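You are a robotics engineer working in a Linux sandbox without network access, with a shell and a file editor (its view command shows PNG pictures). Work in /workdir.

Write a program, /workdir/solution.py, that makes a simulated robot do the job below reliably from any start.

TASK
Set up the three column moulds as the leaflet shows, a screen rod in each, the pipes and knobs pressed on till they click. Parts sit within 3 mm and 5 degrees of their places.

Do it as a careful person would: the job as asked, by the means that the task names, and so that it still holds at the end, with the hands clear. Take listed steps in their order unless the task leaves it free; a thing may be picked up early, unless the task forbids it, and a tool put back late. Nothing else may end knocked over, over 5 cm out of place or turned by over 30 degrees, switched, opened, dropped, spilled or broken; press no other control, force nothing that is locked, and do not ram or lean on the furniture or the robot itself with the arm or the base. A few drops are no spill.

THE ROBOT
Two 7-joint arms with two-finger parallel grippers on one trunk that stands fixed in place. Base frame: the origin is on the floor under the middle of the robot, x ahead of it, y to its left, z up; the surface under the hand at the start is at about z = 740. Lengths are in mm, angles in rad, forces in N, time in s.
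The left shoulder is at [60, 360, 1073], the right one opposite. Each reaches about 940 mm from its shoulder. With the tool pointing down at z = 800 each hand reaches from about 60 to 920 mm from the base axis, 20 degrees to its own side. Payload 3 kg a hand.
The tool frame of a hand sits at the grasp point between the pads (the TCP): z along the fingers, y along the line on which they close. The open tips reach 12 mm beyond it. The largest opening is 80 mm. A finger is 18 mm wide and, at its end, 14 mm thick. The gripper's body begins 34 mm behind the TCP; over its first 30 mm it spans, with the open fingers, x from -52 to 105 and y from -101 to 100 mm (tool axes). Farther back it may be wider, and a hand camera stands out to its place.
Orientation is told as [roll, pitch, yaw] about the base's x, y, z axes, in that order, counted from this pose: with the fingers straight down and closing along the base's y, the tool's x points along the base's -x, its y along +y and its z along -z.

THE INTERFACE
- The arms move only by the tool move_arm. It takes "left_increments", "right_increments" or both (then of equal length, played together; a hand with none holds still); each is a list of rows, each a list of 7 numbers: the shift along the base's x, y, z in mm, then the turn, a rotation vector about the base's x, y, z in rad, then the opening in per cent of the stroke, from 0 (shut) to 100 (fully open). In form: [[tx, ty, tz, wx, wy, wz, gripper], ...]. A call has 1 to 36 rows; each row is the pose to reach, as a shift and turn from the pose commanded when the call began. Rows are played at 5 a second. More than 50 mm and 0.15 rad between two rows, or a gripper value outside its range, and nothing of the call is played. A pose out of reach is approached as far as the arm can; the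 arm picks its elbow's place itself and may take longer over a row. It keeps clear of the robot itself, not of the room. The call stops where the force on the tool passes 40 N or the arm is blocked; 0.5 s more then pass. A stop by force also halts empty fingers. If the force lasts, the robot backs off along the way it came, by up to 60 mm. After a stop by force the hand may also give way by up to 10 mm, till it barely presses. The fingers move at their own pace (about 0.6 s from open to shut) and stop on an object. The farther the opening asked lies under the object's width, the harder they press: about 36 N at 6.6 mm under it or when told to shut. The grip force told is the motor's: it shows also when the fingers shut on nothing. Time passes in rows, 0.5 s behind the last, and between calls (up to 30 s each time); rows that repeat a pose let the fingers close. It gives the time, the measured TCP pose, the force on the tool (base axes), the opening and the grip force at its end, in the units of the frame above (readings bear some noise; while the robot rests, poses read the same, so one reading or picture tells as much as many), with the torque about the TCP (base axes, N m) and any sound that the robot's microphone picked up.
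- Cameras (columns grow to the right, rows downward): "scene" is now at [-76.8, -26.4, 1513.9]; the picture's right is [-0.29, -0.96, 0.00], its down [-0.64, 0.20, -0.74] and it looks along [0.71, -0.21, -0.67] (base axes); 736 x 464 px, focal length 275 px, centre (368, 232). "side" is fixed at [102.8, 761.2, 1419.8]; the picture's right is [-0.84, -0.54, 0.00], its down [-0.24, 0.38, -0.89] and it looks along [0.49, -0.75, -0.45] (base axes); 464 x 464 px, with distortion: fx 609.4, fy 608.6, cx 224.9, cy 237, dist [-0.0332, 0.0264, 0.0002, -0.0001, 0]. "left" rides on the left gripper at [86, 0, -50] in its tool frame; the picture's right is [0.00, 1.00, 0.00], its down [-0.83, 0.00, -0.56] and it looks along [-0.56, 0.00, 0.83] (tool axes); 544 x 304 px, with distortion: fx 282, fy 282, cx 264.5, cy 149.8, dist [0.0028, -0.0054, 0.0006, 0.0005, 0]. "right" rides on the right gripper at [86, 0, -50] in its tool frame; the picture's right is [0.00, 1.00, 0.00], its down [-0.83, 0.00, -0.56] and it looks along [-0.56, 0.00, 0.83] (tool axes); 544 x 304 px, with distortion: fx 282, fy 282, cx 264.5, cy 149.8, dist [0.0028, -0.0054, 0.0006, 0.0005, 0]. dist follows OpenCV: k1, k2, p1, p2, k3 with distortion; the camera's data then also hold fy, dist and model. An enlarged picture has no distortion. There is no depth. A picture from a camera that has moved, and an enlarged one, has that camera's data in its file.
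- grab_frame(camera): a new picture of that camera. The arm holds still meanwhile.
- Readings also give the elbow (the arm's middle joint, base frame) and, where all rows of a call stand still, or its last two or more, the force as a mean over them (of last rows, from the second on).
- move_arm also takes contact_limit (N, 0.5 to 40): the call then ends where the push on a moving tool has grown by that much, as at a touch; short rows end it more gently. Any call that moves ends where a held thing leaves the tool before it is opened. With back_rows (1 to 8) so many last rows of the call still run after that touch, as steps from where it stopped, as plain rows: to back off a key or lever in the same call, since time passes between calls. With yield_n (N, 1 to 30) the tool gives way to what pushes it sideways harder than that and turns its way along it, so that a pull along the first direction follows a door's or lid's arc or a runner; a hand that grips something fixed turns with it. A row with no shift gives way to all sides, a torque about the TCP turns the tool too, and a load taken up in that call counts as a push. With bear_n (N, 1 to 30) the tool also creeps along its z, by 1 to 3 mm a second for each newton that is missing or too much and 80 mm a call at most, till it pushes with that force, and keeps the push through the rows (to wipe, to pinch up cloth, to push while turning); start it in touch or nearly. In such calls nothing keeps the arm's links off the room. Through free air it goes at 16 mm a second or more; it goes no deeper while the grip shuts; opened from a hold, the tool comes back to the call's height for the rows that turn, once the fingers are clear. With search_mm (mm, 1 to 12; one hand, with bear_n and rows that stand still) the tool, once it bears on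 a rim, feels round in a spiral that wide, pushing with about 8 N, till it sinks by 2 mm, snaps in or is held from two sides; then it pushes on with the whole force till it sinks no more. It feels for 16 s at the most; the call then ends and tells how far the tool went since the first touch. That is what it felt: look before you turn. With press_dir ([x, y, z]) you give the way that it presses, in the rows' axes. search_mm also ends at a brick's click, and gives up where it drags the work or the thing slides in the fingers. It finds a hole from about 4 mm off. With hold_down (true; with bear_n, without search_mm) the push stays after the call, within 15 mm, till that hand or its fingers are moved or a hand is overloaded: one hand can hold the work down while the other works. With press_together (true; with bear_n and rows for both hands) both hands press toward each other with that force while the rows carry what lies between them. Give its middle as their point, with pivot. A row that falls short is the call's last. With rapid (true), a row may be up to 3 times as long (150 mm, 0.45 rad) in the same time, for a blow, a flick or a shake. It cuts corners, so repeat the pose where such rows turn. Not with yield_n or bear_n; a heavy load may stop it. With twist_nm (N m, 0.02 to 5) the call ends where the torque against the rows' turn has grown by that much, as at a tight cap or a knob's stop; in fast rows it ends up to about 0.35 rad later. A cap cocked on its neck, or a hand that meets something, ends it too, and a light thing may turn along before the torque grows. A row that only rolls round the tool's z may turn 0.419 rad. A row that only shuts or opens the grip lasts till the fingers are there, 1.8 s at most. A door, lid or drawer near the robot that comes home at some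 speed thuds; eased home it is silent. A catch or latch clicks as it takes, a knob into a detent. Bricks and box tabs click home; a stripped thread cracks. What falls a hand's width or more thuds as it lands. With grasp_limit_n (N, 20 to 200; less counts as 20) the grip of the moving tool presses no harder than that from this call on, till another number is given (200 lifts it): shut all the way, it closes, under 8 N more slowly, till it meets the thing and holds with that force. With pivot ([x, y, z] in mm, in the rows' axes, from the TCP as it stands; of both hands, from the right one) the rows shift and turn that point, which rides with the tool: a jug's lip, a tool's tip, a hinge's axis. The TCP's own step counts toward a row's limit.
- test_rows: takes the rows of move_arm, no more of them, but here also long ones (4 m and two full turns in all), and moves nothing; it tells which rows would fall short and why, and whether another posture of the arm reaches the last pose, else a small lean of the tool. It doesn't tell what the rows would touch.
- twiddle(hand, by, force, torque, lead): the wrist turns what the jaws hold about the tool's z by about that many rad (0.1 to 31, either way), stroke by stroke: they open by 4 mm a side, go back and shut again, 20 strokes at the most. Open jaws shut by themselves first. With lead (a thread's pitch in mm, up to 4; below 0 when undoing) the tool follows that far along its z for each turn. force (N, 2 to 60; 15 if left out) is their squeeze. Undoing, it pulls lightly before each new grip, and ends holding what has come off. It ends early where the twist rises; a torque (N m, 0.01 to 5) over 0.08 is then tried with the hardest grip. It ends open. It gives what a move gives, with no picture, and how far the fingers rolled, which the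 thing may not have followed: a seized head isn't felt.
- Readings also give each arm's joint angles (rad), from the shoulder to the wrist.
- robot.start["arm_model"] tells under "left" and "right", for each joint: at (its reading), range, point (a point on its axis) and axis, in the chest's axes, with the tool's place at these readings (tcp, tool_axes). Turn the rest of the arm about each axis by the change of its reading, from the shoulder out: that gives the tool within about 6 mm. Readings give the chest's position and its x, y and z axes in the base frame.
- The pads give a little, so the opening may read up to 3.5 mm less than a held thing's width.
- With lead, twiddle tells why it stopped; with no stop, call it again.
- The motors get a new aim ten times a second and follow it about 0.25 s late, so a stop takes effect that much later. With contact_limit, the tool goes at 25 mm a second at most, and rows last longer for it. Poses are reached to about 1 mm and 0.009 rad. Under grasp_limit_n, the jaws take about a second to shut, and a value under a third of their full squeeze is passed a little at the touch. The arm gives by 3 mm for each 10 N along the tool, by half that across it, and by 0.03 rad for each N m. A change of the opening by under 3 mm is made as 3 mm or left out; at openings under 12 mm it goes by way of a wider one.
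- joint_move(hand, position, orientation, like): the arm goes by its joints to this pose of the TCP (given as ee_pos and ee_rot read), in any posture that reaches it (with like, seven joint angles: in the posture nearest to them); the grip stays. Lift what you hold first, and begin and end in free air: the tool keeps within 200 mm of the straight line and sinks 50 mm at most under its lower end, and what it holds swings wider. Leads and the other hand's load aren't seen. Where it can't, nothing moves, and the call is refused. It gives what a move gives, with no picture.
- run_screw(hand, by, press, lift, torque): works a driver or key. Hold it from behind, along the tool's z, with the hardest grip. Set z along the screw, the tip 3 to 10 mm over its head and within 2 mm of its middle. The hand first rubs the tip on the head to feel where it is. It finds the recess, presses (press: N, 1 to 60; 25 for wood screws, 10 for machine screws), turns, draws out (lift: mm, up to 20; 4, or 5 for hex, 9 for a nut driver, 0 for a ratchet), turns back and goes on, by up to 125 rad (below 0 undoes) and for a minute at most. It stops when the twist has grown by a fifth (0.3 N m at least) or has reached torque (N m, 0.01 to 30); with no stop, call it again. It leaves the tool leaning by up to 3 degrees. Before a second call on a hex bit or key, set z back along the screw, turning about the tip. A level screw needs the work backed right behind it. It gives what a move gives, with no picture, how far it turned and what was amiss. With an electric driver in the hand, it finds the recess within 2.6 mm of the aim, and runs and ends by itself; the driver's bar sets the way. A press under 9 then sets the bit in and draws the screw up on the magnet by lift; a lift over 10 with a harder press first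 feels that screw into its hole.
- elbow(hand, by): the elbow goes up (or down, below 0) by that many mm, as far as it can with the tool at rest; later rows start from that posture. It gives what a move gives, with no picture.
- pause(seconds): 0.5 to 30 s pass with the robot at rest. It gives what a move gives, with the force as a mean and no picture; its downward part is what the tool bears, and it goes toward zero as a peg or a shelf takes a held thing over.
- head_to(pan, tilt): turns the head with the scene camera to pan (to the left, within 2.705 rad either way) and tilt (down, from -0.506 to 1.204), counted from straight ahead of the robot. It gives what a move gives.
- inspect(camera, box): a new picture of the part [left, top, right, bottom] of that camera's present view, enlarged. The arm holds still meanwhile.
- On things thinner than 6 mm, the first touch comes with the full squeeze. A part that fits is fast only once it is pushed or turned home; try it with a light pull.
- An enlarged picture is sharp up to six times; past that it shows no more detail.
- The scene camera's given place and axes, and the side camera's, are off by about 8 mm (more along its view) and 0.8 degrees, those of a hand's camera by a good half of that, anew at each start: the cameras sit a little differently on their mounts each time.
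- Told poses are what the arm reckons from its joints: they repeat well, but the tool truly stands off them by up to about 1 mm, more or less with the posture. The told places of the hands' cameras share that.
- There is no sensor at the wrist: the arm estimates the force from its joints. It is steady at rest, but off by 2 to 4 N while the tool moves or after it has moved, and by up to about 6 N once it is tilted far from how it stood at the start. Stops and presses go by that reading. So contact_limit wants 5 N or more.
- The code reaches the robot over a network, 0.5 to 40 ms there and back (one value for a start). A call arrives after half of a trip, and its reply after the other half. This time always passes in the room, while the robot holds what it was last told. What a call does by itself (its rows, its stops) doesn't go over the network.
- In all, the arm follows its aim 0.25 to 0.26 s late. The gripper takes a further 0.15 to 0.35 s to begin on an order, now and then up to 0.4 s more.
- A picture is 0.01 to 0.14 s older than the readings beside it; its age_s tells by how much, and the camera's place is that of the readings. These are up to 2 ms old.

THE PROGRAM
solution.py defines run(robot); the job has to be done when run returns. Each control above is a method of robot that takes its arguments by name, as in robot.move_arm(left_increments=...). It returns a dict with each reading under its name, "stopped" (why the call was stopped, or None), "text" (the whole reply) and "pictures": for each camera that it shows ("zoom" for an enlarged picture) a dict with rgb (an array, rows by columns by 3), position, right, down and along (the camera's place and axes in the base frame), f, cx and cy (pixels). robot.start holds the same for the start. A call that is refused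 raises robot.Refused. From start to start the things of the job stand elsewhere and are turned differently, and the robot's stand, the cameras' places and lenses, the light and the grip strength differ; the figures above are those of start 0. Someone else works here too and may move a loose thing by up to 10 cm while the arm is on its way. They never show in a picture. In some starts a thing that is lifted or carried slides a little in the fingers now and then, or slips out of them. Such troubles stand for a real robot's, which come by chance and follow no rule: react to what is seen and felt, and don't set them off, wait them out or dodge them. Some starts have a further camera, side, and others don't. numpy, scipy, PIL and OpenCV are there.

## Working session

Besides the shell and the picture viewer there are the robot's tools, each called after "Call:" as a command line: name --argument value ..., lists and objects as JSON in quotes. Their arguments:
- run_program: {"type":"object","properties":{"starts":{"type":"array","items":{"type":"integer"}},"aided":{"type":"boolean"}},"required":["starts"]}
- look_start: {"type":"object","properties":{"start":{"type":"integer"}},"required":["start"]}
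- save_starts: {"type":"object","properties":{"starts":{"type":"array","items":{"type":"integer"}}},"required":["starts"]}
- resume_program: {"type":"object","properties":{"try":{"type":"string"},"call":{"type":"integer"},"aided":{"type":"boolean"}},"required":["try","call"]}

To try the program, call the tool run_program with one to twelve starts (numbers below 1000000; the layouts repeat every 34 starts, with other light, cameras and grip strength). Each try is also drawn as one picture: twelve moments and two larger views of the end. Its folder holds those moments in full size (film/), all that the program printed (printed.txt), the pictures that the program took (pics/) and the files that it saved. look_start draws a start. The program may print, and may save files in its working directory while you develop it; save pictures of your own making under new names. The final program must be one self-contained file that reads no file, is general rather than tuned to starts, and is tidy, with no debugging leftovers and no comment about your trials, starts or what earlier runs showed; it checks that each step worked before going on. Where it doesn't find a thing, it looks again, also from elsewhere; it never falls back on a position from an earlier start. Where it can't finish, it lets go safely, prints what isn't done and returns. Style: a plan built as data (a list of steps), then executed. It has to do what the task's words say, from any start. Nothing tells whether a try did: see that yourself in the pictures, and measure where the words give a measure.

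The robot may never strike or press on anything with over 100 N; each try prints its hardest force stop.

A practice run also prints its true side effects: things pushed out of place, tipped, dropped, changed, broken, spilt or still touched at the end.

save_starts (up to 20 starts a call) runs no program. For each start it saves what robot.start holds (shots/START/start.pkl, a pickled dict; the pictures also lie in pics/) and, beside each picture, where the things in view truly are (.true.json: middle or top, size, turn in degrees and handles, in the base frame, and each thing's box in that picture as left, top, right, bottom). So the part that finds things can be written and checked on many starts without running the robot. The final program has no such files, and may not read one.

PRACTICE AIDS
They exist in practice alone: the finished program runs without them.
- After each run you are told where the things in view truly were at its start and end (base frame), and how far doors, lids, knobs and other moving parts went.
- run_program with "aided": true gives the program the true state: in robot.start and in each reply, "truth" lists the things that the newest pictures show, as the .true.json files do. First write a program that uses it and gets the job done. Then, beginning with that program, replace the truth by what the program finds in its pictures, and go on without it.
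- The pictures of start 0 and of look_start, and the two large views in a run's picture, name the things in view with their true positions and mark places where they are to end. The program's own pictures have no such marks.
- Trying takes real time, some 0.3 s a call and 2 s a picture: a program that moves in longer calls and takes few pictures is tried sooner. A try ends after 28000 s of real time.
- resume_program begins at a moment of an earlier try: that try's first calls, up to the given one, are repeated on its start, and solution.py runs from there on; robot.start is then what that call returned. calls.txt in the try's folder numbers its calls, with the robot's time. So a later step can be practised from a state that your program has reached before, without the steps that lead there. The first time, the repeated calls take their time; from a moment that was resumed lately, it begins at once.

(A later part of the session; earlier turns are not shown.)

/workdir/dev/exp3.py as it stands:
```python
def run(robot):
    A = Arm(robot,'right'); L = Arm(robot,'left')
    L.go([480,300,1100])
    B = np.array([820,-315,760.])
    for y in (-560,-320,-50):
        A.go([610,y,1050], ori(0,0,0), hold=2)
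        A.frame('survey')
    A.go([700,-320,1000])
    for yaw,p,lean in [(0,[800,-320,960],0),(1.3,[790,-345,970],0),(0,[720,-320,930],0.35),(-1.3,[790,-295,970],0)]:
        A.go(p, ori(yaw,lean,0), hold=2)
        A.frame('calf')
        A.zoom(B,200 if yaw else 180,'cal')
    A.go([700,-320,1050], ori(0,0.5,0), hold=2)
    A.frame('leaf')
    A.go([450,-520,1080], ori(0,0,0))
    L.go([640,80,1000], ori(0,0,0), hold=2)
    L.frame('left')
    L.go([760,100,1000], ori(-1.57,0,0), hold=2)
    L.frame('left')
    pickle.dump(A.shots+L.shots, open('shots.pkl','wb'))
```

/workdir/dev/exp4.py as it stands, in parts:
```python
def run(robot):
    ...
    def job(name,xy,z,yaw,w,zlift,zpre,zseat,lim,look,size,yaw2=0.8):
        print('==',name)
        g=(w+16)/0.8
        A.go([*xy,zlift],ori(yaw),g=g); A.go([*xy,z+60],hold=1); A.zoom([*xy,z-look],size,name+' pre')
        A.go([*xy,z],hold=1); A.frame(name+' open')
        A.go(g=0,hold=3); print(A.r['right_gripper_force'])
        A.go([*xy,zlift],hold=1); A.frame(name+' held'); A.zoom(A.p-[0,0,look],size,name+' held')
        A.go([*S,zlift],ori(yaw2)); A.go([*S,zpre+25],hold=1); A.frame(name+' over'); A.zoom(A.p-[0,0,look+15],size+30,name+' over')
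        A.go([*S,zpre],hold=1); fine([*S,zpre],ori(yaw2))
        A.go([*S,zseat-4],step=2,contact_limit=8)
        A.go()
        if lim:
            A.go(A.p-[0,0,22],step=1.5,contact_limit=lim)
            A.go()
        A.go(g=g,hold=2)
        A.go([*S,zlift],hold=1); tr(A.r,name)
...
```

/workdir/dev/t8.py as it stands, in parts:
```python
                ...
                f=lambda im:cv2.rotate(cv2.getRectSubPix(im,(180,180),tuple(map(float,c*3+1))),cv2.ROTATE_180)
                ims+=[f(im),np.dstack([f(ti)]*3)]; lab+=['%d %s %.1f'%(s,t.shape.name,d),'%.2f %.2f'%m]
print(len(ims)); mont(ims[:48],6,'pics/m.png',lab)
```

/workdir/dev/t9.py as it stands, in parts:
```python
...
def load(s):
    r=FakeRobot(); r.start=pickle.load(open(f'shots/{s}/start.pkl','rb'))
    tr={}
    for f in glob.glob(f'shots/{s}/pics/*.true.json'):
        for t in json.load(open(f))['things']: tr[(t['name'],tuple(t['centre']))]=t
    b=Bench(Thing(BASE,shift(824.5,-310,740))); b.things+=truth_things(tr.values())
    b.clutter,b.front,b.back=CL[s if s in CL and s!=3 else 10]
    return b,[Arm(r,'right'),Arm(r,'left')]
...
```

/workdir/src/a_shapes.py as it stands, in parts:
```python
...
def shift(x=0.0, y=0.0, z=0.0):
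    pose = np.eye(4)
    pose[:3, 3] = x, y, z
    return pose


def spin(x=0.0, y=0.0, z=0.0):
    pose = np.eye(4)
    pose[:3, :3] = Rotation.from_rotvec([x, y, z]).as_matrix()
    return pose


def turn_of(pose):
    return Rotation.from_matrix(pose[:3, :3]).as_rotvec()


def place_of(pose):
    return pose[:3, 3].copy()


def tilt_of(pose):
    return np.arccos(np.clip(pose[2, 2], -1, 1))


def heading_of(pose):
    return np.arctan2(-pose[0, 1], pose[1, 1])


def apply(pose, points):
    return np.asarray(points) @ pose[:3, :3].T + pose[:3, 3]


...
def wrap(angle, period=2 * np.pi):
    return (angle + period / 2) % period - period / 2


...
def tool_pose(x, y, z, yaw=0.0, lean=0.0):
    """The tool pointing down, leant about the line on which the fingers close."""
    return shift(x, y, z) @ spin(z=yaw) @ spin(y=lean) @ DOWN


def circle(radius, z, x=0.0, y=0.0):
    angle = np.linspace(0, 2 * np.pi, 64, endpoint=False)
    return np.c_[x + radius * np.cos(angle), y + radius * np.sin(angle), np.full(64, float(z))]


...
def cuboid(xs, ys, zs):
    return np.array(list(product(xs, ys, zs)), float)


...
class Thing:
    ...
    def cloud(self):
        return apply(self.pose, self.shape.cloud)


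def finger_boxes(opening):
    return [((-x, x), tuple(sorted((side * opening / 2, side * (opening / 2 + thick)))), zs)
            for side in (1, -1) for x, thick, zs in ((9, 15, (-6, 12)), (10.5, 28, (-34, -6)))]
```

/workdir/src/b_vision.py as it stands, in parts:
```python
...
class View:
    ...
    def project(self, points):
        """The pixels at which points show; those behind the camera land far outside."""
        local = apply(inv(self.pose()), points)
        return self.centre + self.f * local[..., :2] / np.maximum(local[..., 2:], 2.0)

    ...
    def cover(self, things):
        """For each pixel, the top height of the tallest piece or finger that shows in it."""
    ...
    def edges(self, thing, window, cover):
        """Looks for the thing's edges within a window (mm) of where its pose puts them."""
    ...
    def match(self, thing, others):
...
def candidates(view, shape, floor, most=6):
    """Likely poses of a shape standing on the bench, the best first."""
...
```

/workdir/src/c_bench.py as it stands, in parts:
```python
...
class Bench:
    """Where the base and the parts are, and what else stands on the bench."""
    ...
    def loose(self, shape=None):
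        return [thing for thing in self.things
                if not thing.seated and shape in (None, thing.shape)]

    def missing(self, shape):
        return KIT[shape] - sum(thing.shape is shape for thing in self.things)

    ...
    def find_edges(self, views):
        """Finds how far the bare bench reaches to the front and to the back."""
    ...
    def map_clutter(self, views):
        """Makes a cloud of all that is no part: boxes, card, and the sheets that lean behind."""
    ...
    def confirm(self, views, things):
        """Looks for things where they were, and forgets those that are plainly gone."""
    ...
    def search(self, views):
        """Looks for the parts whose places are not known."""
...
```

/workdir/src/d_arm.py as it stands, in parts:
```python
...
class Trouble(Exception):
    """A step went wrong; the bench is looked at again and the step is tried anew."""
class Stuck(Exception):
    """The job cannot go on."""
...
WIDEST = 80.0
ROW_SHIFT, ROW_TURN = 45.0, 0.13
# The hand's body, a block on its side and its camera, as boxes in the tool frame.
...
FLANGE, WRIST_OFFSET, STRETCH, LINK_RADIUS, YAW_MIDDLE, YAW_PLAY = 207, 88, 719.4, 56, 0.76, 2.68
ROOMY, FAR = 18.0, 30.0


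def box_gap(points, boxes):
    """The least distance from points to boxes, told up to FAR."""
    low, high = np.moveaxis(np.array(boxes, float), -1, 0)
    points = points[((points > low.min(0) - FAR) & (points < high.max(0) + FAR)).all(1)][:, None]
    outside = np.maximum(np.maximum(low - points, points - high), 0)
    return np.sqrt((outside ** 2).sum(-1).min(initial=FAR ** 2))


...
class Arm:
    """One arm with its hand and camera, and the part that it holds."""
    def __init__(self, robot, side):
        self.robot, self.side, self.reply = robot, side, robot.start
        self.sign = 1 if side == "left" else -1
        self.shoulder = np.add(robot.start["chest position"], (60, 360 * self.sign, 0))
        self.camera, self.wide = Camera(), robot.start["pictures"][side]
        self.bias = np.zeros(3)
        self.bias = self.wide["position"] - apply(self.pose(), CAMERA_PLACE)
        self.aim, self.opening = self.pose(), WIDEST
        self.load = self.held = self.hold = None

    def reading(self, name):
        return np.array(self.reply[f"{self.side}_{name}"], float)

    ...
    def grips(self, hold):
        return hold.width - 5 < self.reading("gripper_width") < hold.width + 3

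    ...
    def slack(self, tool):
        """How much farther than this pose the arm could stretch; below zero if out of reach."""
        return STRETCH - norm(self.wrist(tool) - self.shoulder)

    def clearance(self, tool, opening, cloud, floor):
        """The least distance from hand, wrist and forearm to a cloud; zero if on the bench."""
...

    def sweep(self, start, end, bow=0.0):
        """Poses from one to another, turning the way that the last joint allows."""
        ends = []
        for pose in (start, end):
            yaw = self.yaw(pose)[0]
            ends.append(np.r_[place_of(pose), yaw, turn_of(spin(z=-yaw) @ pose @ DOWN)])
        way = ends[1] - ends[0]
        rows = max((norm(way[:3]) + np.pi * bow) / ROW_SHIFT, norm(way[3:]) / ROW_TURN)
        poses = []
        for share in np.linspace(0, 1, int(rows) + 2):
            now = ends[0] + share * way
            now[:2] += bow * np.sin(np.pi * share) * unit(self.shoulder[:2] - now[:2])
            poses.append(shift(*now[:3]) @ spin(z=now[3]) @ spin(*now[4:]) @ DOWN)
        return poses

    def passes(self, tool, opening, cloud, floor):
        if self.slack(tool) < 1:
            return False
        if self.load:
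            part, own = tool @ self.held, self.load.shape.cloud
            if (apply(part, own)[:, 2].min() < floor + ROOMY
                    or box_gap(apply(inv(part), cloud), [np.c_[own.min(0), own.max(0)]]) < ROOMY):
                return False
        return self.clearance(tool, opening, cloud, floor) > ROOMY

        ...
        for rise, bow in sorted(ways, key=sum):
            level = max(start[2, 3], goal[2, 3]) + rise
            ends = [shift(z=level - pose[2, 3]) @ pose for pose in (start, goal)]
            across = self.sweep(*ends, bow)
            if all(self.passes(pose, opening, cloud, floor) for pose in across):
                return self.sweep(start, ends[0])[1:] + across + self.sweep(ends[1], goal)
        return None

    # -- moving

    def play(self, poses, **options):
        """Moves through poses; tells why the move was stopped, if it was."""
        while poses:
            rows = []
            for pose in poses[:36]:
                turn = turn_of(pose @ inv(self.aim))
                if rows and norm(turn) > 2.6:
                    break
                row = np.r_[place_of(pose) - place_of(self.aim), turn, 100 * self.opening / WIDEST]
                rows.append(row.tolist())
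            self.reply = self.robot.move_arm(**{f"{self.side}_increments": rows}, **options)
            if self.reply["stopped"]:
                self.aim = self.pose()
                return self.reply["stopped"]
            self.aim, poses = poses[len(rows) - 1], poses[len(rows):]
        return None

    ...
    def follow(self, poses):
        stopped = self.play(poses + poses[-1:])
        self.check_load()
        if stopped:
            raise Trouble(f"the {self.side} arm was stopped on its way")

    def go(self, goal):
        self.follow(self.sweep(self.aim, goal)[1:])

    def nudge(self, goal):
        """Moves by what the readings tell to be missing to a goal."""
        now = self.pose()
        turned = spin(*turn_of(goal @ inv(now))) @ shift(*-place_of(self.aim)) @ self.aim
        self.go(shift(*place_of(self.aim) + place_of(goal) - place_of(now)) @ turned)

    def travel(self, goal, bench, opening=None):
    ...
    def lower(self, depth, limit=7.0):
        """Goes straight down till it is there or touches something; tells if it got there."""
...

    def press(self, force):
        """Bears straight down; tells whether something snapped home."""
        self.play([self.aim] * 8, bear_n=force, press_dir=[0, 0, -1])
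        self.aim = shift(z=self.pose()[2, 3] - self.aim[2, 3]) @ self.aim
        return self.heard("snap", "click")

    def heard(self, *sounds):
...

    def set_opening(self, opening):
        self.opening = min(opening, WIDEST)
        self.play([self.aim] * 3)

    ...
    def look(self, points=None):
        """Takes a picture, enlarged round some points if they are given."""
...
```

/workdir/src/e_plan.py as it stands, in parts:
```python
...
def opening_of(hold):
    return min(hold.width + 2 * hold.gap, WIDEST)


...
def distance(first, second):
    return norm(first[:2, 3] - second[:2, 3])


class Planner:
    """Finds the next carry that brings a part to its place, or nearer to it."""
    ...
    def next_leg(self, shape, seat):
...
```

```bash
cd /workdir; python - <<'EOF'
p='src/d_arm.py'; s=open(p).read()
s=s.replace('''ROOMY, FAR = 18.0, 30.0
''','''ROOMY, FAR = 18.0, 30.0
# Hands and loads cross the bench this high above it, over the tallest loose part.
CRUISE = 158.0
''')
s=s.replace("ROW_SHIFT, ROW_TURN = 45.0, 0.13","ROW_SHIFT, ROW_TURN, SLOW = 45.0, 0.13, 18.0")
s=s.replace('''        self.load = self.held = self.hold = None
''','''        self.load = self.held = self.hold = None
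        self.snapped = False
''')
s=s.replace('''    def sweep(self, start, end, bow=0.0):''','''    def sweep(self, start, end, bow=0.0, pace=ROW_SHIFT):''')
s=s.replace("(norm(way[:3]) + np.pi * bow) / ROW_SHIFT","(norm(way[:3]) + np.pi * bow) / pace")
a=s.index("    def passes"); b=s.index("    # -- moving")
s=s[:a]+'''    def lowest(self, tool):
        """The height of the lowest point of the fingers and of what they hold."""
        points = np.vstack([cuboid(*box) for box in finger_boxes(self.opening)])
        if self.load:
            points = np.vstack([points, apply(self.held, self.load.shape.cloud)])
        return apply(tool, points)[:, 2].min()

    def cruising(self, tool, floor):
        """A pose raised, if need be, to where the hand may cross the bench."""
        return shift(z=max(floor + CRUISE - self.lowest(tool), 0)) @ tool

    def passes(self, tool, opening, cloud, floor):
        if self.slack(tool) < 1:
            return False
        if self.load:
            own = self.load.shape.cloud
            if box_gap(apply(inv(tool @ self.held), cloud), [np.c_[own.min(0), own.max(0)]]) < 12:
                return False
        return self.clearance(tool, opening, cloud, floor) > ROOMY

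    def route(self, goal, opening, cloud, floor):
        """The lowest way up, across and down to a goal that keeps clear of a cloud."""
        ends = [self.cruising(pose, floor) for pose in (self.aim, goal)]
        for rise, bow in sorted(product(range(0, 330, 25), (0, 80, 160)), key=sum):
            level = max(pose[2, 3] for pose in ends) + rise
            tops = [shift(z=level - pose[2, 3]) @ pose for pose in ends]
            across = self.sweep(*tops, bow)
            if all(self.passes(pose, opening, cloud, floor) for pose in across):
                stages = (self.sweep(self.aim, ends[0], pace=SLOW), self.sweep(ends[0], tops[0]),
                          across, self.sweep(tops[1], ends[1]),
                          self.sweep(ends[1], goal, pace=SLOW))
                return [pose for poses in stages if not np.allclose(poses[0], poses[-1], atol=0.01)
                        for pose in poses[1:]] or [goal]
        return None

'''+s[b:]
s=s.replace('''            if self.reply["stopped"]:
                self.aim = self.pose()''','''            self.snapped |= any(line.startswith("heard") and "snap" in line
                                for line in self.reply["text"].splitlines())
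            if self.reply["stopped"]:
                self.aim = self.pose()''')
s=s.replace('''    def go(self, goal):
        self.follow(self.sweep(self.aim, goal)[1:])
''','''    def go(self, goal):
        self.follow(self.sweep(self.aim, goal, pace=SLOW)[1:])

    def move(self, x=0.0, y=0.0, z=0.0):
        self.go(shift(x, y, z) @ self.aim)
''')
a=s.index("    def press(self"); b=s.index("    def set_opening")
s=s[:a]+'''    def press(self, force):
        """Bears straight down for a moment, and then eases off."""
        before = self.aim
        self.play([before] * 8, bear_n=force, press_dir=[0, 0, -1])

'''+s[b:]
open(p,'w').write(s)
EOF
cat > src/f_job.py <<'EOF'
# ---------------------------------------------------------------- the job

# A step sets one part at `y` along the base, with its foot `seat` above the base's foot. The part
# slides in over the last `entry` mm, round or into its `guide`; it is let go `drop` above its
# seat, after being pressed on if it `snaps`.
Step = namedtuple("Step", "shape y seat entry guide drop snaps")
PLAN = ([Step(BUNG, y, 8, 10, BASE, 0, False) for y in SOCKETS]
        + [Step(PIPE, y, 30, 12, BUNG, 0, True) for y in SOCKETS]
        + [Step(YOKE, 0, 90, 50, PIPE, 5, False)]
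        + [Step(ROD, y, 42, 98, PIPE, 0, False) for y in SOCKETS]
        + [Step(LID, y, 132, 52, PIPE, 0, False) for y in SOCKETS]
        + [Step(KNOB, y, 172, 12, LID, 0, True) for y in SOCKETS])

# Tool poses as x, y, z, yaw and lean: in the robot's frame to park and to find the base, and from
# the base's foot to calibrate a camera and to look over the bench.
PARKING = {"right": (500, -480, 1080), "left": (450, 430, 1100)}
LOOKOUTS = [(590, y, 1060) for y in (-320, -60, -580, 120)]
CLOSE_UPS = [(-25, -10, 220), (-35, -35, 230, 1.3), (-105, -10, 190, 0, -0.35),
             (-35, 15, 230, -1.3)]
SURVEY = [(-65, -250, 300), (-235, -270, 320), (-235, -10, 320), (-235, 250, 320),
          (-185, 430, 310), (-95, 220, 310)]
SECOND_SURVEY = [(-40, 290, 290, 0.5), (-130, 100, 270, 0.8), (-130, 0, 270, -0.8),
                 (-60, -330, 290, -0.5), (-330, -330, 300), (-330, -50, 300), (-330, 250, 300)]
LEFT_SURVEY = [(-225, 370, 310, -0.6), (-145, 350, 260, -1.2)]
IN_HAND = (4, 0.3, 2, 0.01, 0.06, 0.04)
ATTEMPTS = 6


class Job:
    def __init__(self, robot):
        self.right, self.left = self.arms = Arm(robot, "right"), Arm(robot, "left")
        self.bench = None
        self.placed = {}

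    # -- getting to know the bench

    def park(self, arm):
        goal = tool_pose(*PARKING[arm.side])
        if not np.allclose(arm.aim, goal, atol=5):
            arm.travel(goal, self.bench)

    def look_from(self, arm, station, base, points=None):
        arm.travel(shift(*place_of(base.pose)) @ tool_pose(*station), self.bench, WIDEST)
        return arm.look(points)

    def find_base(self):
        for lookout in LOOKOUTS:
            self.right.travel(tool_pose(*lookout), None, WIDEST)
            view = self.right.look()
            for pose in candidates(view, BASE, BENCH, 3):
                trial = Thing(BASE, pose)
                fit([view], [trial], [], (10, 10, 8, 0, 0, 0.05), (12, 8, 5, 3, 2, 1.5))
                if view.match(trial, []).merit > 0.3:
                    return Thing(BASE, pose)
        raise Stuck("the base plate was not found")

    def survey(self):
        """Finds the base, calibrates the right camera on it, and finds all else on the bench."""
        self.park(self.left)
        base = self.find_base()
        close = [self.look_from(self.right, station, base, base.cloud()) for station in CLOSE_UPS]
        views = [self.look_from(self.right, station, base) for station in SURVEY]
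        fit(close, [base], [], (10, 10, 0, 0, 0, 0.05), (12, 10, 8, 6, 4),
            camera_spread=(8, 8, 8, 0, 0, 0))
        fit(close + views, [base], [], (3, 3, 0.5, 0, 0, 0.02), (4, 3, 2, 1, 0.7, 0.5, 0.5),
            camera_spread=(4, 4, 4, 0.01, 0.01, 0.01))
        self.bench = Bench(base)
        self.bench.find_edges(views)
        self.bench.search(views)
        views += self.find_missing()
        self.bench.map_clutter(views)

    def find_missing(self):
        """Looks from one station after another till the place of every part is known."""
        bench, views = self.bench, []
        stations = sorted(SURVEY, key=lambda station: abs(
            station[1] + bench.base.pose[1, 3] - self.right.aim[1, 3])) + SECOND_SURVEY
        for station in stations:
            if not any(bench.missing(shape) for shape in KIT):
                break
            self.park(self.left)
            views.append(self.look_from(self.right, station, bench.base))
            bench.confirm(views[-1:], bench.loose())
            bench.search(views[-2:])
        return views

    def calibrate_left(self):
        """Makes the left camera agree with what the right one has found."""
        views = [self.look_from(self.left, station, self.bench.base) for station in LEFT_SURVEY]
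        things = [Thing(thing.shape, thing.pose) for thing in self.bench.things
                  if thing.shape in (BASE, BUNG, PIPE)]
        fit(views, things, things, (0.7, 0.7, 0.3, 0, 0, 0.003), (12, 10, 7, 5, 3, 2, 1.5, 1),
            camera_spread=(4, 4, 4, 0.01, 0.01, 0.01))

    # -- taking and setting down

    def sight(self, leg, things):
        """Makes sure that a part is still there, and tells the tool's pose for taking it."""
        bench, view = self.bench, leg.arm.look()
        known = len(bench.things)
        bench.confirm([view], things)
        if leg.thing in bench.things and view.match(leg.thing, bench.things).share < 0.5:
            bench.things.remove(leg.thing)
        if len(bench.things) < known:
            bench.search([view])
            raise Trouble("a part is not where it was")
        turn = wrap(heading_of(leg.thing.pose) - heading_of(leg.source), np.pi)
        source = shift(*place_of(leg.thing.pose) - place_of(leg.source)) @ leg.source
        return source @ spin(z=0.0 if leg.thing.shape.round else turn) @ leg.grip

    def fetch(self, leg):
        arm, part, bench = leg.arm, leg.thing, self.bench
        self.park(self.left if arm is self.right else self.right)
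        if arm.camera.bench is None:
            self.calibrate_left()
        arm.travel(arm.cruising(leg.source @ leg.grip, bench.floor), bench, opening_of(leg.hold))
        grasp = self.sight(leg, bench.loose())
        if arm.clearance(grasp, arm.opening, bench.cloud([part]), bench.floor) < 1:
            raise Trouble(f"there is no room for the hand at the {part.shape.name}")
        above = part.cloud()[:, 2].max() + 14 - arm.lowest(grasp)
        if above + 20 < arm.aim[2, 3] - grasp[2, 3]:
            arm.go(shift(z=above + 10) @ grasp)
            grasp = self.sight(leg, [part])
        arm.nudge(shift(z=above) @ grasp)
        if not arm.lower(arm.pose()[2, 3] - grasp[2, 3]):
            raise Trouble(f"the hand touched something on its way to the {part.shape.name}")
        if norm(place_of(arm.pose()) - place_of(grasp)) > 1.5:
            arm.nudge(grasp)
        arm.set_opening(0)
        bench.things.remove(part)
        if not arm.grips(leg.hold):
            arm.set_opening(opening_of(leg.hold))
            raise Trouble(f"the fingers missed the {part.shape.name}")
        held = inv(arm.pose()) @ grasp @ inv(leg.grip)
        held[1, 3] = inv(leg.grip)[1, 3]
        arm.load, arm.hold, arm.held = part, leg.hold, held

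    def study_load(self, arm, view):
        """Measures how the part lies between the fingers."""
        part = Thing(arm.load.shape, view.tool @ arm.held)
        for widen in (1, 2.5):
            part.pose = view.tool @ arm.held
            fit([view], [part], [], np.multiply(IN_HAND, widen),
                (4 * widen, 3 * widen, 2.5, 1.5, 0.8, 0.5, 0.4), frame=view.tool)
            if view.match(part, []).share > 0.6:
                arm.held = inv(view.tool) @ part.pose
                return part
        raise Trouble(f"the {part.shape.name} does not show between the fingers")

    def let_go(self, arm, pose):
        part = arm.load
        arm.set_opening(opening_of(arm.hold))
        part.pose, arm.load = pose, None
        self.bench.things.append(part)
        arm.go(arm.cruising(shift(z=part.cloud()[:, 2].max() + 20 - arm.lowest(arm.aim)) @ arm.aim,
                            self.bench.floor))

    def set_down(self, arm, spot):
        arm.travel(shift(z=35) @ spot @ inv(arm.held), self.bench)
        self.study_load(arm, arm.look(apply(arm.pose() @ arm.held, arm.load.shape.cloud)))
        arm.nudge(shift(z=12) @ spot @ inv(arm.held))
        arm.lower(14)
        if arm.lowest(arm.pose()) > self.bench.floor + 5:
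            raise Trouble(f"the {arm.load.shape.name} touched something above the bench")
        self.let_go(arm, spot)

    # -- putting in place

    def guides(self, step):
        if step.guide is BASE:
            return [self.bench.base]
        return [thing for other, thing in self.placed.items() if other.shape is step.guide
                and (step.shape is YOKE or other.y == step.y)]

    def take_aim(self, arm, step, seat):
        """Looks at the part and its guides together, and tells where its seat truly is."""
        guides = [Thing(guide.shape, guide.pose) for guide in self.guides(step)]
        foot = step.shape.cloud[step.shape.cloud[:, 2] < 35]
        view = arm.look(np.vstack([apply(arm.pose() @ arm.held, foot),
                                   apply(shift(z=step.entry) @ seat, foot[foot[:, 2] < 5]),
                                   apply(seat @ shift(z=step.entry * (step.guide is PIPE)),
                                         circle(32, 0))]))
        part = self.study_load(arm, view)
        others = [thing for thing in self.bench.things if thing not in self.guides(step)]
        fit([view], guides, [part, *guides, *others], (1.5, 1.5, 0.4, 0, 0, 0.002),
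            (3, 2, 1.2, 0.7, 0.5, 0.4))
        moves = [apply(new.pose @ inv(old.pose), place_of(seat)) - place_of(seat)
                 for new, old in zip(guides, self.guides(step))
                 if view.match(new, [part, *guides, *others]).share > 0.5]
        return shift(*np.mean(moves or [np.zeros(3)], axis=0)) @ seat

    def line_up(self, arm, mouth):
        """Brings the part down to just above its mouth, taking out what the readings show amiss."""
        arm.nudge(shift(z=16) @ mouth @ inv(arm.held))
        for height in (10, 6, 3):
            arm.move(*place_of(mouth) + (0, 0, height) - place_of(arm.pose() @ arm.held))

    def install(self, arm, step, seat):
        name = step.shape.name
        arm.travel(shift(z=step.entry + 26) @ seat @ inv(arm.held), self.bench)
        arm.snapped = False
        for attempt in range(4):
            goal = self.take_aim(arm, step, seat)
            self.line_up(arm, shift(z=step.entry) @ goal)

            def height():
                return (arm.pose() @ arm.held)[2, 3] - goal[2, 3]

            arm.lower(height() - (step.drop or -1.5))
            if height() < step.drop + (5 if step.snaps else 2.5):
                break
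            arm.move(z=step.entry + 20 - height())
        else:
            raise Trouble(f"the {name} would not go in")
        if step.snaps:
            rest = arm.aim
            for force in (12, 18, 24, 30, 30):
                if not arm.snapped:
                    arm.press(force)
            if not arm.snapped:
                raise Trouble(f"the {name} did not click")
        arm.load.seated, self.placed[step] = True, arm.load
        self.let_go(arm, shift(*place_of(goal) - place_of(seat)) * (1, 1, 0, 1) @ seat
                    if False else seat)

    def perform(self, step):
        seat = self.bench.base.pose @ shift(0, step.y, step.seat)
        troubles = 0
        while step not in self.placed:
            try:
                self.find_missing()
                leg = Planner(self.bench, self.arms).next_leg(step.shape, shift(z=step.drop) @ seat)
                if leg is None:
                    raise Stuck(f"no {step.shape.name} can be reached")
                self.fetch(leg)
                if leg.final:
                    self.install(leg.arm, step, shift(z=-step.drop) @ leg.goal)
                else:
                    self.set_down(leg.arm, leg.goal)
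            except Trouble as trouble:
                troubles += 1
                print(f"Trying again, as {trouble}.")
                if troubles > ATTEMPTS or any(arm.load for arm in self.arms):
                    raise Stuck(trouble)


def run(robot):
    job = Job(robot)
    try:
        job.survey()
        for step in PLAN:
            job.perform(step)
    except Stuck as stuck:
        print(f"Giving up, as {stuck}.")
    for arm in job.arms:
        job.park(arm)
EOF
cat > dev/wrap.py <<'EOF'


# ================================================================ development wrapper
import pickle, time, base64, zlib, traceback
np.set_printoptions(precision=2, suppress=True, linewidth=200)
SH = {s.name: s for s in [*KIT, BASE]}
class D: calls = 0; t = 0; truth = None; n = 0; job = None; seen = {}; shots = []
def log(*a): print('%4d %5.0f' % (D.calls, D.t), *a, flush=True)
class Spy:
    def __init__(s, robot): s.r = robot; s.start = robot.start; s.Refused = robot.Refused
    def __getattr__(s, name):
        def call(**k):
            r = getattr(s.r, name)(**k); D.calls += 1; D.t = r.get('t', D.t)
            if r.get('truth'): D.truth = r['truth']
            x = [l for l in r['text'].split('\n') if l.startswith(('heard', 'stops'))]
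            if r.get('stopped') or x: log('      !', (r.get('stopped') or '')[:90], x)
            return r
        return call
def draw(v, things, others=None, window=0.6):
    im = np.uint8(v.rgb).copy(); k = 2
    im = cv2.resize(im, None, fx=k, fy=k, interpolation=cv2.INTER_CUBIC)
    for t in things:
        e, _ = v.edges(t, window, v.cover([o for o in (things if others is None else others) if o is not t]))
        if e is None: continue
        for u, w, g in zip(v.project(e.points), e.weights, e.gaps):
            cv2.circle(im, tuple(np.int32(((u + .5) * k - .5) * 16)), 12, (0, 255, 255) if w > .25 and abs(g) < window else (255, 0, 0), -1, cv2.LINE_AA, 4)
    return cv2.rotate(im, cv2.ROTATE_180)
def save(im, tag): cv2.imwrite('v%04d_%s.jpg' % (D.calls, tag), im[..., ::-1], [cv2.IMWRITE_JPEG_QUALITY, 85])
def tdiff(t):
    c = [x for x in D.truth or [] if x['name'].split()[-1] == t.shape.name]
    if not c: return ''
    mid = apply(t.pose, (0, 0, t.shape.height / 2)); x = min(c, key=lambda x: norm(mid - x['centre']))
    return 'true%s tilt %s d=%s' % (x['centre'], x.get('tilt'), mid - x['centre'])
def patch(cls, name):
    def deco(f):
        old = getattr(cls, name)
        setattr(cls, name, lambda self, *a, **k: f(old, self, *a, **k))
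    return deco
def six(p): return '%s %s' % (place_of(p), (turn_of(p) * 1000).round())
def foot(arm): return arm.pose() @ arm.held
class Pk(pickle.Pickler):
    def persistent_id(s, o):
        if isinstance(o, Shape): return o.name
        if isinstance(o, Spy): return 'robot'
        if isinstance(o, type) and o.__name__ in globals() and globals()[o.__name__] is o and o.__module__ == __name__: return 'class ' + o.__name__
def dump(o, f):
    with open(f, 'wb') as h: Pk(h).dump(o)
@patch(Job, 'survey')
def _(old, s):
    t0 = time.process_time(); old(s); b = s.bench
    log('survey cpu %.0f' % (time.process_time() - t0), 'base', six(b.base.pose), 'cam', six(s.right.camera.error), 'missing', [k.name for k in KIT if b.missing(k)])
    log(' '.join('%s%s' % (t.shape.name[0], place_of(t.pose)[:2].round(1)) for t in b.loose()))
@patch(Job, 'calibrate_left')
def _(old, s): old(s); log('left cam', six(s.left.camera.error))
@patch(Job, 'perform')
def _(old, s, step):
    keep = [(a.reply, a.wide) for a in s.arms]
    for a in s.arms:
        a.reply = {k: v for k, v in a.reply.items() if k not in ('pictures', 'truth')}; a.wide = dict(a.wide, rgb=np.zeros(a.wide['rgb'].shape, np.uint8))
    dump(s, 'state_%04d.pkl' % D.calls)
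    log('== STEP', PLAN.index(step), step.shape.name, step.y); old(s, step)
@patch(Job, 'fetch')
def _(old, s, leg):
    log('fetch', leg.arm.side, leg.thing.shape.name, place_of(leg.source)[:2], 'lean %.2f' % tilt_of(leg.grip @ DOWN), 'hold', leg.hold.width, leg.hold.short, 'final' if leg.final else place_of(leg.goal)[:2], 'cost %.0f' % leg.cost)
    old(s, leg); a = leg.arm
    log('   held', six(a.held @ leg.grip), 'w', a.reading('gripper_width'), 'grip', a.reading('gripper_force'))
@patch(Job, 'sight')
def _(old, s, leg, things):
    p = leg.thing.pose
    try: return old(s, leg, things)
    finally:
        m = D.view.match(leg.thing, s.bench.things)
        log('   sight', place_of(leg.thing.pose)[:2] - place_of(p)[:2], '%.2f %.2f' % m, tdiff(leg.thing))
        if m.share < .7 or len(things) > 1: save(draw(D.view, s.bench.things, window=1), 'sight')
@patch(Arm, 'look')
def _(old, s, points=None):
    D.view = v = old(s, points)
    if KEEP: dump((np.uint8(v.rgb), {k: x for k, x in v.__dict__.items() if k != 'rgb'}, D.job.bench and D.job.bench.things, s.load, s.held, D.truth), 'view_%04d.pkl' % D.calls)
    return v
@patch(Job, 'study_load')
def _(old, s, arm, view):
    h = arm.held
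    try: part = old(s, arm, view)
    except Trouble: save(draw(view, [Thing(arm.load.shape, view.tool @ h)]), 'lost'); raise
    a, b = view.tool @ h, part.pose
    log('   inhand', place_of(b) - place_of(a), (turn_of(b @ inv(a)) * 1000).round(), '%.2f %.2f' % view.match(part, []), tdiff(part))
    D.part = part; return part
@patch(Job, 'take_aim')
def _(old, s, arm, step, seat):
    g = old(s, arm, step, seat); d = shift(*place_of(g) - place_of(seat))
    G = [Thing(t.shape, d @ t.pose) for t in s.guides(step)]; O = [D.part, *G] + [t for t in s.bench.things if t not in s.guides(step)]
    log('   aim', place_of(d), ['%.2f %.2f' % D.view.match(t, O) for t in G]); D.goal = g
    save(draw(D.view, [D.part, *G], O), 'aim'); return g
def state(a):
    o = 'F %s' % a.reading('force')
    if a.load and getattr(D, 'goal', None) is not None and distance(foot(a), D.goal) < 20: o += ' foot %s tilt %.0f' % (place_of(foot(a)) - place_of(D.goal), 1000 * tilt_of(foot(a)))
    else: o += ' tcp %s' % place_of(a.pose())
    return o + ' w %.1f' % a.reading('gripper_width')
@patch(Job, 'line_up')
def _(old, s, arm, *a): old(s, arm, *a); log('   lined', state(arm))
@patch(Arm, 'lower')
def _(old, s, *a, **k): r = old(s, *a, **k); log('   lower', r, state(s)); return r
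@patch(Arm, 'press')
def _(old, s, *a, **k):
    r = old(s, *a, **k); log('   press', a, s.snapped, state(s))
    if VERBOSE: log([l for l in s.reply['text'].split('\n') if not l.startswith(('left', 'right', 'chest', 'head', 't:', 'truth'))])
    return r
@patch(Job, 'let_go')
def _(old, s, arm, *a):
    part = arm.load; log('   let go', state(arm)); old(s, arm, *a); log('   up', state(arm), 'aim', place_of(arm.aim))
    if VERBOSE: v = arm.look(part.cloud()); log('   after', '%.2f %.2f' % v.match(part, s.bench.things), tdiff(part))
_run, _Job = run, Job
def run(robot):
    spy = Spy(robot); global Job
    class Up(pickle.Unpickler):
        def persistent_load(s, n): return spy if n == 'robot' else globals()[n[6:]] if n.startswith('class ') else SH[n]
    if STATE:
        import io
        job = Up(io.BytesIO(zlib.decompress(base64.b64decode(STATE)))).load(); D.calls = CALL0; job.survey = lambda: None
    else: job = _Job(spy)
    if STEPS is not None: PLAN_ALL = list(PLAN); job.perform = (lambda f: lambda st: f(st) if PLAN_ALL.index(st) < STEPS else None)(job.perform) if False else job.perform
    D.job = job; Job = lambda r: job
    if STATE: del job.survey; _Job.survey = lambda s: None
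    if STEPS is not None:
        f = _Job.perform; _Job.perform = lambda s, st: f(s, st) if PLAN.index(st) < STEPS else None
    job.__dict__.pop('perform', None)
    t0 = time.time()
    try: _run(spy)
    except Exception: traceback.print_exc(); print(traceback.format_exc())
    log('END placed', len(job.placed), 'real %.0f s' % (time.time() - t0), 'cpu %.0f' % time.process_time())
EOF
cat > build.py <<'EOF'
"""build.py final | dev [steps=N] [state=FILE] [verbose=1] [keep=1] [extra=FILE]"""
import sys,glob,base64,zlib,re
o=dict(a.split('=') for a in sys.argv[2:])
s=''.join(open(f).read().strip('\n')+'\n\n\n' for f in sorted(glob.glob('src/[a-y]_*.py'))).rstrip('\n')+'\n'
if sys.argv[1]=='dev':
    st=base64.b64encode(zlib.compress(open(o['state'],'rb').read())).decode() if 'state' in o else None
    c0=int(re.findall(r'state_(\d+)',o['state'])[0]) if st else 0
    s+='\nSTEPS=%s; VERBOSE=%s; KEEP=%s; CALL0=%d; STATE=%r\n'%(o.get('steps'),o.get('verbose',0),o.get('keep',0),c0,st)+open('dev/wrap.py').read()
    if 'extra' in o: s+=open(o['extra']).read()
open('solution.py','w').write(s); compile(s,'solution.py','exec'); print(len(s.split('\n')),'lines')
EOF
python - <<'EOF'
p='/workdir/src/f_job.py'; s=open(p).read()
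s=s.replace('''        self.let_go(arm, shift(*place_of(goal) - place_of(seat)) * (1, 1, 0, 1) @ seat
                    if False else seat)''','''        self.let_go(arm, seat)''')
open(p,'w').write(s)
p='/workdir/dev/wrap.py'; s=open(p).read()
s=s.replace("; job.survey = lambda: None","").replace("del job.survey; ","")
s=''.join(l for l in s.splitlines(True) if 'PLAN_ALL' not in l and "pop('perform'" not in l)
s=s.replace("if isinstance(o, type) and o.__name__ in globals() and globals()[o.__name__] is o and o.__module__ == __name__: return 'class ' + o.__name__","if o is _Job: return 'class _Job'\n        if isinstance(o, type) and globals().get(o.__name__) is o and o.__module__ == _Job.__module__: return 'class ' + o.__name__")
open(p,'w').write(s)
EOF
grep -n "lean" dev/exp4.py dev/exp3.py | head; grep -n "0.35" dev/exp*.py | head -5
```

```text
dev/exp3.py:9:    for yaw,p,lean in [(0,[800,-320,960],0),(1.3,[790,-345,970],0),(0,[720,-320,930],0.35),(-1.3,[790,-295,970],0)]:
dev/exp3.py:10:        A.go(p, ori(yaw,lean,0), hold=2)
dev/exp3.py:9:    for yaw,p,lean in [(0,[800,-320,960],0),(1.3,[790,-345,970],0),(0,[720,-320,930],0.35),(-1.3,[790,-295,970],0)]:
dev/exp5.py:37:    robot.inspect(camera='side',box=[0,180,280,460]); robot.inspect(camera='scene',box=[190,160,350,260])
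```

```bash
cd /workdir; python build.py dev steps=4 verbose=1 keep=1
```

```text
1414 lines
```

Call:
run_program --starts '[0]' --aided true

```text
start 0: the program ran to its end; ended at 271 s after 153 calls; force stops 0; side effects: none; picture: runs/009_start0/film.png
truly, at the start (base frame, mm): foot bung middle [619.0, 35.0, 757.0], turned -112.0 degrees; flower screen rod middle [631.0, -514.0, 811.0], turned -110.0 degrees; guide lid middle [641.0, -611.0, 750.0], turned -61.0 degrees; foot bung middle [737.0, -23.0, 757.0], turned -91.0 degrees; flower screen rod middle [727.0, -518.0, 811.0], turned -84.0 degrees; guide lid middle [754.0, -614.0, 750.0], turned -88.0 degrees; foot bung middle [885.0, 38.0, 757.0], turned -83.0 degrees; flower screen rod middle [814.0, -512.0, 811.0], turned -106.0 degrees; guide lid middle [830.0, -626.0, 750.0], turned -91.0 degrees; pipe yoke middle [692.0, -325.0, 745.0], turned -85.0 degrees; mould pipe middle [641.0, -87.0, 795.0], turned 27.0 degrees; pull knob middle [608.0, -211.0, 751.0], turned 18.0 degrees; mould pipe middle [727.0, -110.0, 795.0], turned 2.0 degrees; pull knob middle [598.0, -280.0, 751.0], turned -6.0 degrees; mould pipe middle [847.0, -107.0, 795.0], turned 19.0 degrees; pull knob middle [612.0, -373.0, 751.0], turned -5.0 degrees
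truly, at the end (base frame, mm): foot bung middle [826.0, -230.0, 765.0], turned -44.0 degrees; flower screen rod middle [631.0, -514.0, 811.0], turned -110.0 degrees; guide lid middle [641.0, -611.0, 750.0], turned -61.0 degrees; foot bung middle [826.0, -310.0, 765.0], turned -85.0 degrees; flower screen rod middle [727.0, -518.0, 811.0], turned -84.0 degrees; guide lid middle [754.0, -614.0, 750.0], turned -88.0 degrees; foot bung middle [824.0, -391.0, 765.0], turned -108.0 degrees; flower screen rod middle [814.0, -512.0, 811.0], turned -106.0 degrees; guide lid middle [830.0, -626.0, 750.0], turned -91.0 degrees; pipe yoke middle [692.0, -325.0, 745.0], turned -85.0 degrees; mould pipe middle [641.0, -87.0, 795.0], turned 27.0 degrees; pull knob middle [608.0, -211.0, 751.0], turned 18.0 degrees; mould pipe middle [826.0, -230.0, 825.0], turned 37.0 degrees; pull knob middle [598.0, -280.0, 751.0], turned -6.0 degrees; mould pipe middle [847.0, -107.0, 795.0], turned 19.0 degrees; pull knob middle [612.0, -373.0, 751.0], turned -5.0 degrees
cp [ 824.3  -389.77  910.9 ] w 61.4 aim [ 824.72 -389.89  910.72]
 133   242    after 0.97 0.44 true[824.0, -391.0, 765.0] tilt 0 d=[ 0.24  0.92 -1.61]
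 133   242 == STEP 3 pipe 80.0
 133   242 fetch right pipe [ 727.33 -108.78] lean 0.00 hold 50 0.0 final cost 2
 135   245    sight [-0.63 -0.73] 0.98 0.92 true[727.0, -110.0, 795.0] tilt 0 d=[-0.3   0.49 -1.61]
 137   246    sight [-0.01  0.02] 0.97 0.92 true[727.0, -110.0, 795.0] tilt 0 d=[-0.32  0.51 -1.61]
 139   249    lower True F [ 2.3 -0.9  0.3] tcp [ 726.2  -108.77  835.1 ] w 67.7
 140   251    held [-0.19 -0.29  0.91] [-3. -3. -1.] w 49.6 grip 35.9
 142   256    inhand [-0.27  0.1   1.18] [ 2.  3. -3.] 0.35 1.00 true[824.0, -230.0, 863.0] tilt 0 d=[-0.2   0.25 -0.43]
 142   256    aim [1.11 0.62 0.11] ['0.57 1.00']
 146   260    lined F [ 0.6 -0.7 -0.5] foot [-0.18 -0.07 14.77] tilt 4 w 49.6
 147   261    lower True F [0.8 0.1 4.8] foot [-0.18  0.03  2.27] tilt 4 w 49.6
 148   263    press (12,) False F [ 0.4  0.2 12.6] foot [0.39 0.35 2.17] tilt 6 w 49.6
 148   263 []
 149   265    press (18,) False F [-0.4  0.  17.2] foot [0.77 0.49 1.87] tilt 7 w 49.6
 149   265 []
 150   267       !  ['heard: snap']
 150   267    press (24,) True F [-3.4 -0.6 22.5] foot [0.8  1.13 0.88] tilt 10 w 49.6
 150   267 ['heard: snap']
 150   267    let go F [-3.4 -0.6 22.5] foot [0.8  1.13 0.88] tilt 10 w 49.6
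 152   271    up F [ 0.5  0.1 -1.9] tcp [ 824.2  -229.17  898.3 ] w 67.7 aim [ 824.43 -229.62  910.85]
 153   271    after 0.89 0.68 true[826.0, -230.0, 825.0] tilt 0 d=[-1.73 -0.08 -1.61]
Traceback (most recent call last):
  File "solution.py", line 1411, in run
    try: _run(spy)
         ~~~~^^^^^
  File "solution.py", line 1282, in run
    job.park(arm)
    ~~~~~~~~^^^^^
  File "solution.py", line 1067, in park
    arm.travel(goal, self.bench)
    ~~~~~~~~~~^^^^^^^^^^^^^^^^^^
  File "solution.py", line 808, in travel
    raise Trouble(f"no clear way for the {self.side} arm")
<run_path>.Trouble: no clear way for the right arm
Traceback (most recent call last):
  File "solution.py", line 1411, in run
    try: _run(spy)
         ~~~~^^^^^
  File "solution.py", line 1282, in run
    job.park(arm)
    ~~~~~~~~^^^^^
  File "solution.py", line 1067, in park
    arm.travel(goal, self.bench)
    ~~~~~~~~~~^^^^^^^^^^^^^^^^^^
  File "solution.py", line 808, in travel
    raise Trouble(f"no clear way for the {self.side} arm")
<run_path>.Trouble: no clear way for the right arm

 153   271 END placed 4 real 417 s cpu 39
```

```bash
cd /workdir; head -75 runs/009_start0/printed.txt | cut -c1-170; wc -l solution.py src/*; ls runs/009_start0 | grep jpg | tr '\n' ' '
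```

```text
  23    29 survey cpu 9 base [ 824.25 -310.08  738.39] [ 0.  0. -0.] cam [ 1.91  3.88 -2.58] [-1.  3. -5.] missing []
  23    29 p[640.2 -86.8] p[ 726.8 -109.7] p[ 846.9 -106.8] r[ 814.5 -512.2] r[ 726.6 -517.9] r[ 631.  -514.7] y[ 691.2 -325.5] b[736.3 -22.9] b[884.1  37.8] b[618.3  34.
  23    29 == STEP 0 bung 80.0
  23    29 fetch right bung [618.28  34.73] lean 0.32 hold 44 0.0 final cost 32
  25    41    sight [ 0.42 -0.4 ] 0.94 0.98 true[619.0, 35.0, 757.0] tilt 0 d=[-0.3  -0.67 -1.61]
  27    43    sight [-0.18 -0.27] 1.00 0.99 true[619.0, 35.0, 757.0] tilt 0 d=[-0.48 -0.94 -1.61]
  29    46    lower True F [0.4 0.5 0.5] tcp [618.8   34.13 776.2 ] w 62.2
  30    47    held [0.43 0.04 1.63] [ 0.  1. -3.] w 42.9 grip 35.6
  32    54    inhand [-0.53 -0.73  0.59] [-8.  6.  3.] 0.66 1.00 true[824.0, -231.0, 801.0] tilt 1 d=[-0.36  0.47 -0.82]
  32    54    aim [0.65 0.93 0.36] ['0.49 0.99']
  36    57    lined F [ 1.1 -0.9 -1. ] foot [ 0.15 -0.31 13.92] tilt 3 w 42.9
  37    59       ! stopped in row 4 (right hand): the force on the tool changed by as much as was asked; the  []
  38    60    lower True F [-0.5 -1.7  4.8] foot [0.73 0.32 0.52] tilt 3 w 42.9
  38    60    let go F [-0.5 -1.7  4.8] foot [0.73 0.32 0.52] tilt 3 w 42.9
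  40    64    up F [ 1.8  0.5 -1.1] tcp [ 825.5  -228.27  910.3 ] w 61.8 aim [ 825.46 -228.39  910.71]
  41    64    after 0.62 0.61 true[826.0, -229.0, 765.0] tilt 0 d=[-1.73 -1.08 -1.61]
  41    64 == STEP 1 bung 0.0
  41    64 fetch right bung [736.36 -23.1 ] lean 0.47 hold 44 0.0 final cost 60
  43    78    sight [-0.15 -0.03] 1.00 1.00 true[737.0, -23.0, 757.0] tilt 0 d=[-0.79 -0.12 -1.61]
  45    80    sight [0.37 0.35] 1.00 0.92 true[737.0, -23.0, 757.0] tilt 0 d=[-0.42  0.22 -1.61]
  47    82    lower True F [0.1 1.4 0.8] tcp [736.9  -22.67 776.2 ] w 61.8
  48    84    held [-0.5  -0.17  1.68] [-6.  3.  1.] w 42.5 grip 35.7
  50    90    inhand [0.48 0.   0.02] [  7.  -8. -13.] 0.56 1.00 true[825.0, -311.0, 801.0] tilt 1 d=[-0.78  0.67 -1.38]
  50    90    aim [ 0.15 -0.    0.09] ['0.13 0.91']
  54    94    lined F [ 0.5  0.1 -0.3] foot [ 0.22  0.36 12.64] tilt 2 w 42.5
  55    95       ! stopped in row 3 (right hand): the force on the tool changed by as much as was asked; the  []
  56    96    lower True F [-0.4  0.3  2.7] foot [ 0.69 -0.02  0.14] tilt 4 w 42.5
  56    96    let go F [-0.4  0.3  2.7] foot [ 0.69 -0.02  0.14] tilt 4 w 42.5
  58   100    up F [-0.5  1.6 -0.8] tcp [ 824.   -310.07  911.5 ] w 62.5 aim [ 824.1  -309.62  911.22]
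  59   100    after 1.00 0.48 true[826.0, -310.0, 765.0] tilt 0 d=[-1.75 -0.08 -1.61]
  59   100 == STEP 2 bung -80.0
  59   100 fetch left bung [884.37  37.34] lean 0.67 hold 44 0.0 [600. 104.] cost 154
  64   112 left cam [-6.4  -0.63  3.8 ] [ 4. -4. -3.]
  66   117    sight [ 0.83 -0.04] 1.00 1.00 true[885.0, 38.0, 757.0] tilt 0 d=[ 0.2  -0.7  -1.61]
  68   119    sight [-0.25  0.3 ] 0.96 1.00 true[885.0, 38.0, 757.0] tilt 0 d=[-0.04 -0.39 -1.61]
  70   122    lower True F [-1.2  1.8 -3. ] tcp [885.3  38.1 776.9] w 62.2
Trying again, as the fingers missed the bung.
  80   141 fetch left bung [883.86  37.96] lean 0.67 hold 44 0.0 [600. 104.] cost 153
  84   154    sight [ 1.72 -0.38] 1.00 1.00 true[885.0, 38.0, 757.0] tilt 0 d=[ 0.58 -0.42 -1.61]
  86   156    sight [-0.23  0.27] 0.95 1.00 true[885.0, 38.0, 757.0] tilt 0 d=[ 0.35 -0.16 -1.61]
  88   159    lower True F [-1.9  2.4 -2.2] tcp [885.6  38.6 776.6] w 61.8
Trying again, as the fingers missed the bung.
  98   178 fetch left bung [885.39  39.97] lean 0.67 hold 44 0.0 [600. 104.] cost 153
 102   191    sight [ 1.   -0.61] 1.00 1.00 true[886.0, 40.0, 757.0] tilt 0 d=[ 0.39 -0.64 -1.61]
 104   193    sight [-0.65  0.45] 0.96 1.00 true[886.0, 40.0, 757.0] tilt 0 d=[-0.25 -0.18 -1.61]
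 106   195    lower True F [-0.9  3.3 -1.9] tcp [886.   40.3 777.5] w 61.8
 107   197    held [-1.82  0.12  1.25] [3. 1. 2.] w 42.5 grip 36.0
 109   202    inhand [-1.12  0.61 -0.36] [ 23.  18. -31.] 0.56 1.00 true[600.0, 104.0, 792.0] tilt 0 d=[-0.4   0.04 -2.17]
 111   205       ! stopped in row 3 (left hand): the force on the tool changed by as much as was asked; the c []
 112   206    lower True F [-1.3  3.3  3.9] tcp [600.8 104.8 778.8] w 42.5
 112   206    let go F [-1.3  3.3  3.9] tcp [600.8 104.8 778.8] w 42.5
 114   210    up F [ 1.2  3.  -2.4] tcp [599.8 105.4 912.6] w 61.4 aim [600.29 105.12 912.76]
 115   210    after 1.00 0.90 true[601.0, 104.0, 757.0] tilt 0 d=[-1.    0.   -1.61]
 115   210 fetch right bung [600. 104.] lean 0.32 hold 44 0.0 final cost 30
 118   221    sight [0.67 0.75] 0.95 1.00 true[601.0, 104.0, 757.0] tilt 0 d=[-0.33  0.75 -1.61]
 120   223    sight [ 0.18 -0.24] 1.00 0.99 true[601.0, 104.0, 757.0] tilt 0 d=[-0.15  0.51 -1.61]
 122   225    lower True F [ 0.7 -0.7 -0.5] tcp [600.9  104.63 775.5 ] w 62.2
 123   227    held [ 0.75 -0.07  1.52] [-1. 10.  3.] w 42.5 grip 36.0
 125   233    inhand [-0.58  0.06  0.54] [-0.  9. 11.] 0.65 0.99 true[825.0, -390.0, 801.0] tilt 0 d=[-0.88 -0.45 -1.07]
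 125   233    aim [-0.14  0.12  0.2 ] ['0.45 0.98']
 129   237    lined F [ 0.2 -0.7 -0.9] foot [-0.08  0.07 13.43] tilt 2 w 42.5
 130   238    lower True F [0.3 0.4 3. ] foot [ 0.7  -0.46  0.22] tilt 4 w 42.5
 130   238    let go F [0.3 0.4 3. ] foot [ 0.7  -0.46  0.22] tilt 4 w 42.5
 132   242    up F [ 0.1  0.3 -1.5] tcp [ 824.3  -389.77  910.9 ] w 61.4 aim [ 824.72 -389.89  910.72]
 133   242    after 0.97 0.44 true[824.0, -391.0, 765.0] tilt 0 d=[ 0.24  0.92 -1.61]
 133   242 == STEP 3 pipe 80.0
 133   242 fetch right pipe [ 727.33 -108.78] lean 0.00 hold 50 0.0 final cost 2
 135   245    sight [-0.63 -0.73] 0.98 0.92 true[727.0, -110.0, 795.0] tilt 0 d=[-0.3   0.49 -1.61]
 137   246    sight [-0.01  0.02] 0.97 0.92 true[727.0, -110.0, 795.0] tilt 0 d=[-0.32  0.51 -1.61]
 139   249    lower True F [ 2.3 -0.9  0.3] tcp [ 726.2  -108.77  835.1 ] w 67.7
 140   251    held [-0.19 -0.29  0.91] [-3. -3. -1.] w 49.6 grip 35.9
 142   256    inhand [-0.27  0.1   1.18] [ 2.  3. -3.] 0.35 1.00 true[824.0, -230.0, 863.0] tilt 0 d=[-0.2   0.25 -0.43]
 142   256    aim [1.11 0.62 0.11] ['0.57 1.00']
 146   260    lined F [ 0.6 -0.7 -0.5] foot [-0.18 -0.07 14.77] tilt 4 w 49.6
 147   261    lower True F [0.8 0.1 4.8] foot [-0.18  0.03  2.27] tilt 4 w 49.6
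  1413 solution.py
   198 src/a_shapes.py
   280 src/b_vision.py
   129 src/c_bench.py
   255 src/d_arm.py
   164 src/e_plan.py
   255 src/f_job.py
  2694 total
v0025_sight.jpg v0032_aim.jpg v0043_sight.jpg v0050_aim.jpg v0066_sight.jpg v0084_sight.jpg v0102_sight.jpg v0118_sight.jpg v0125_aim.jpg v0135_sight.jpg v0142_aim.jpg 
```

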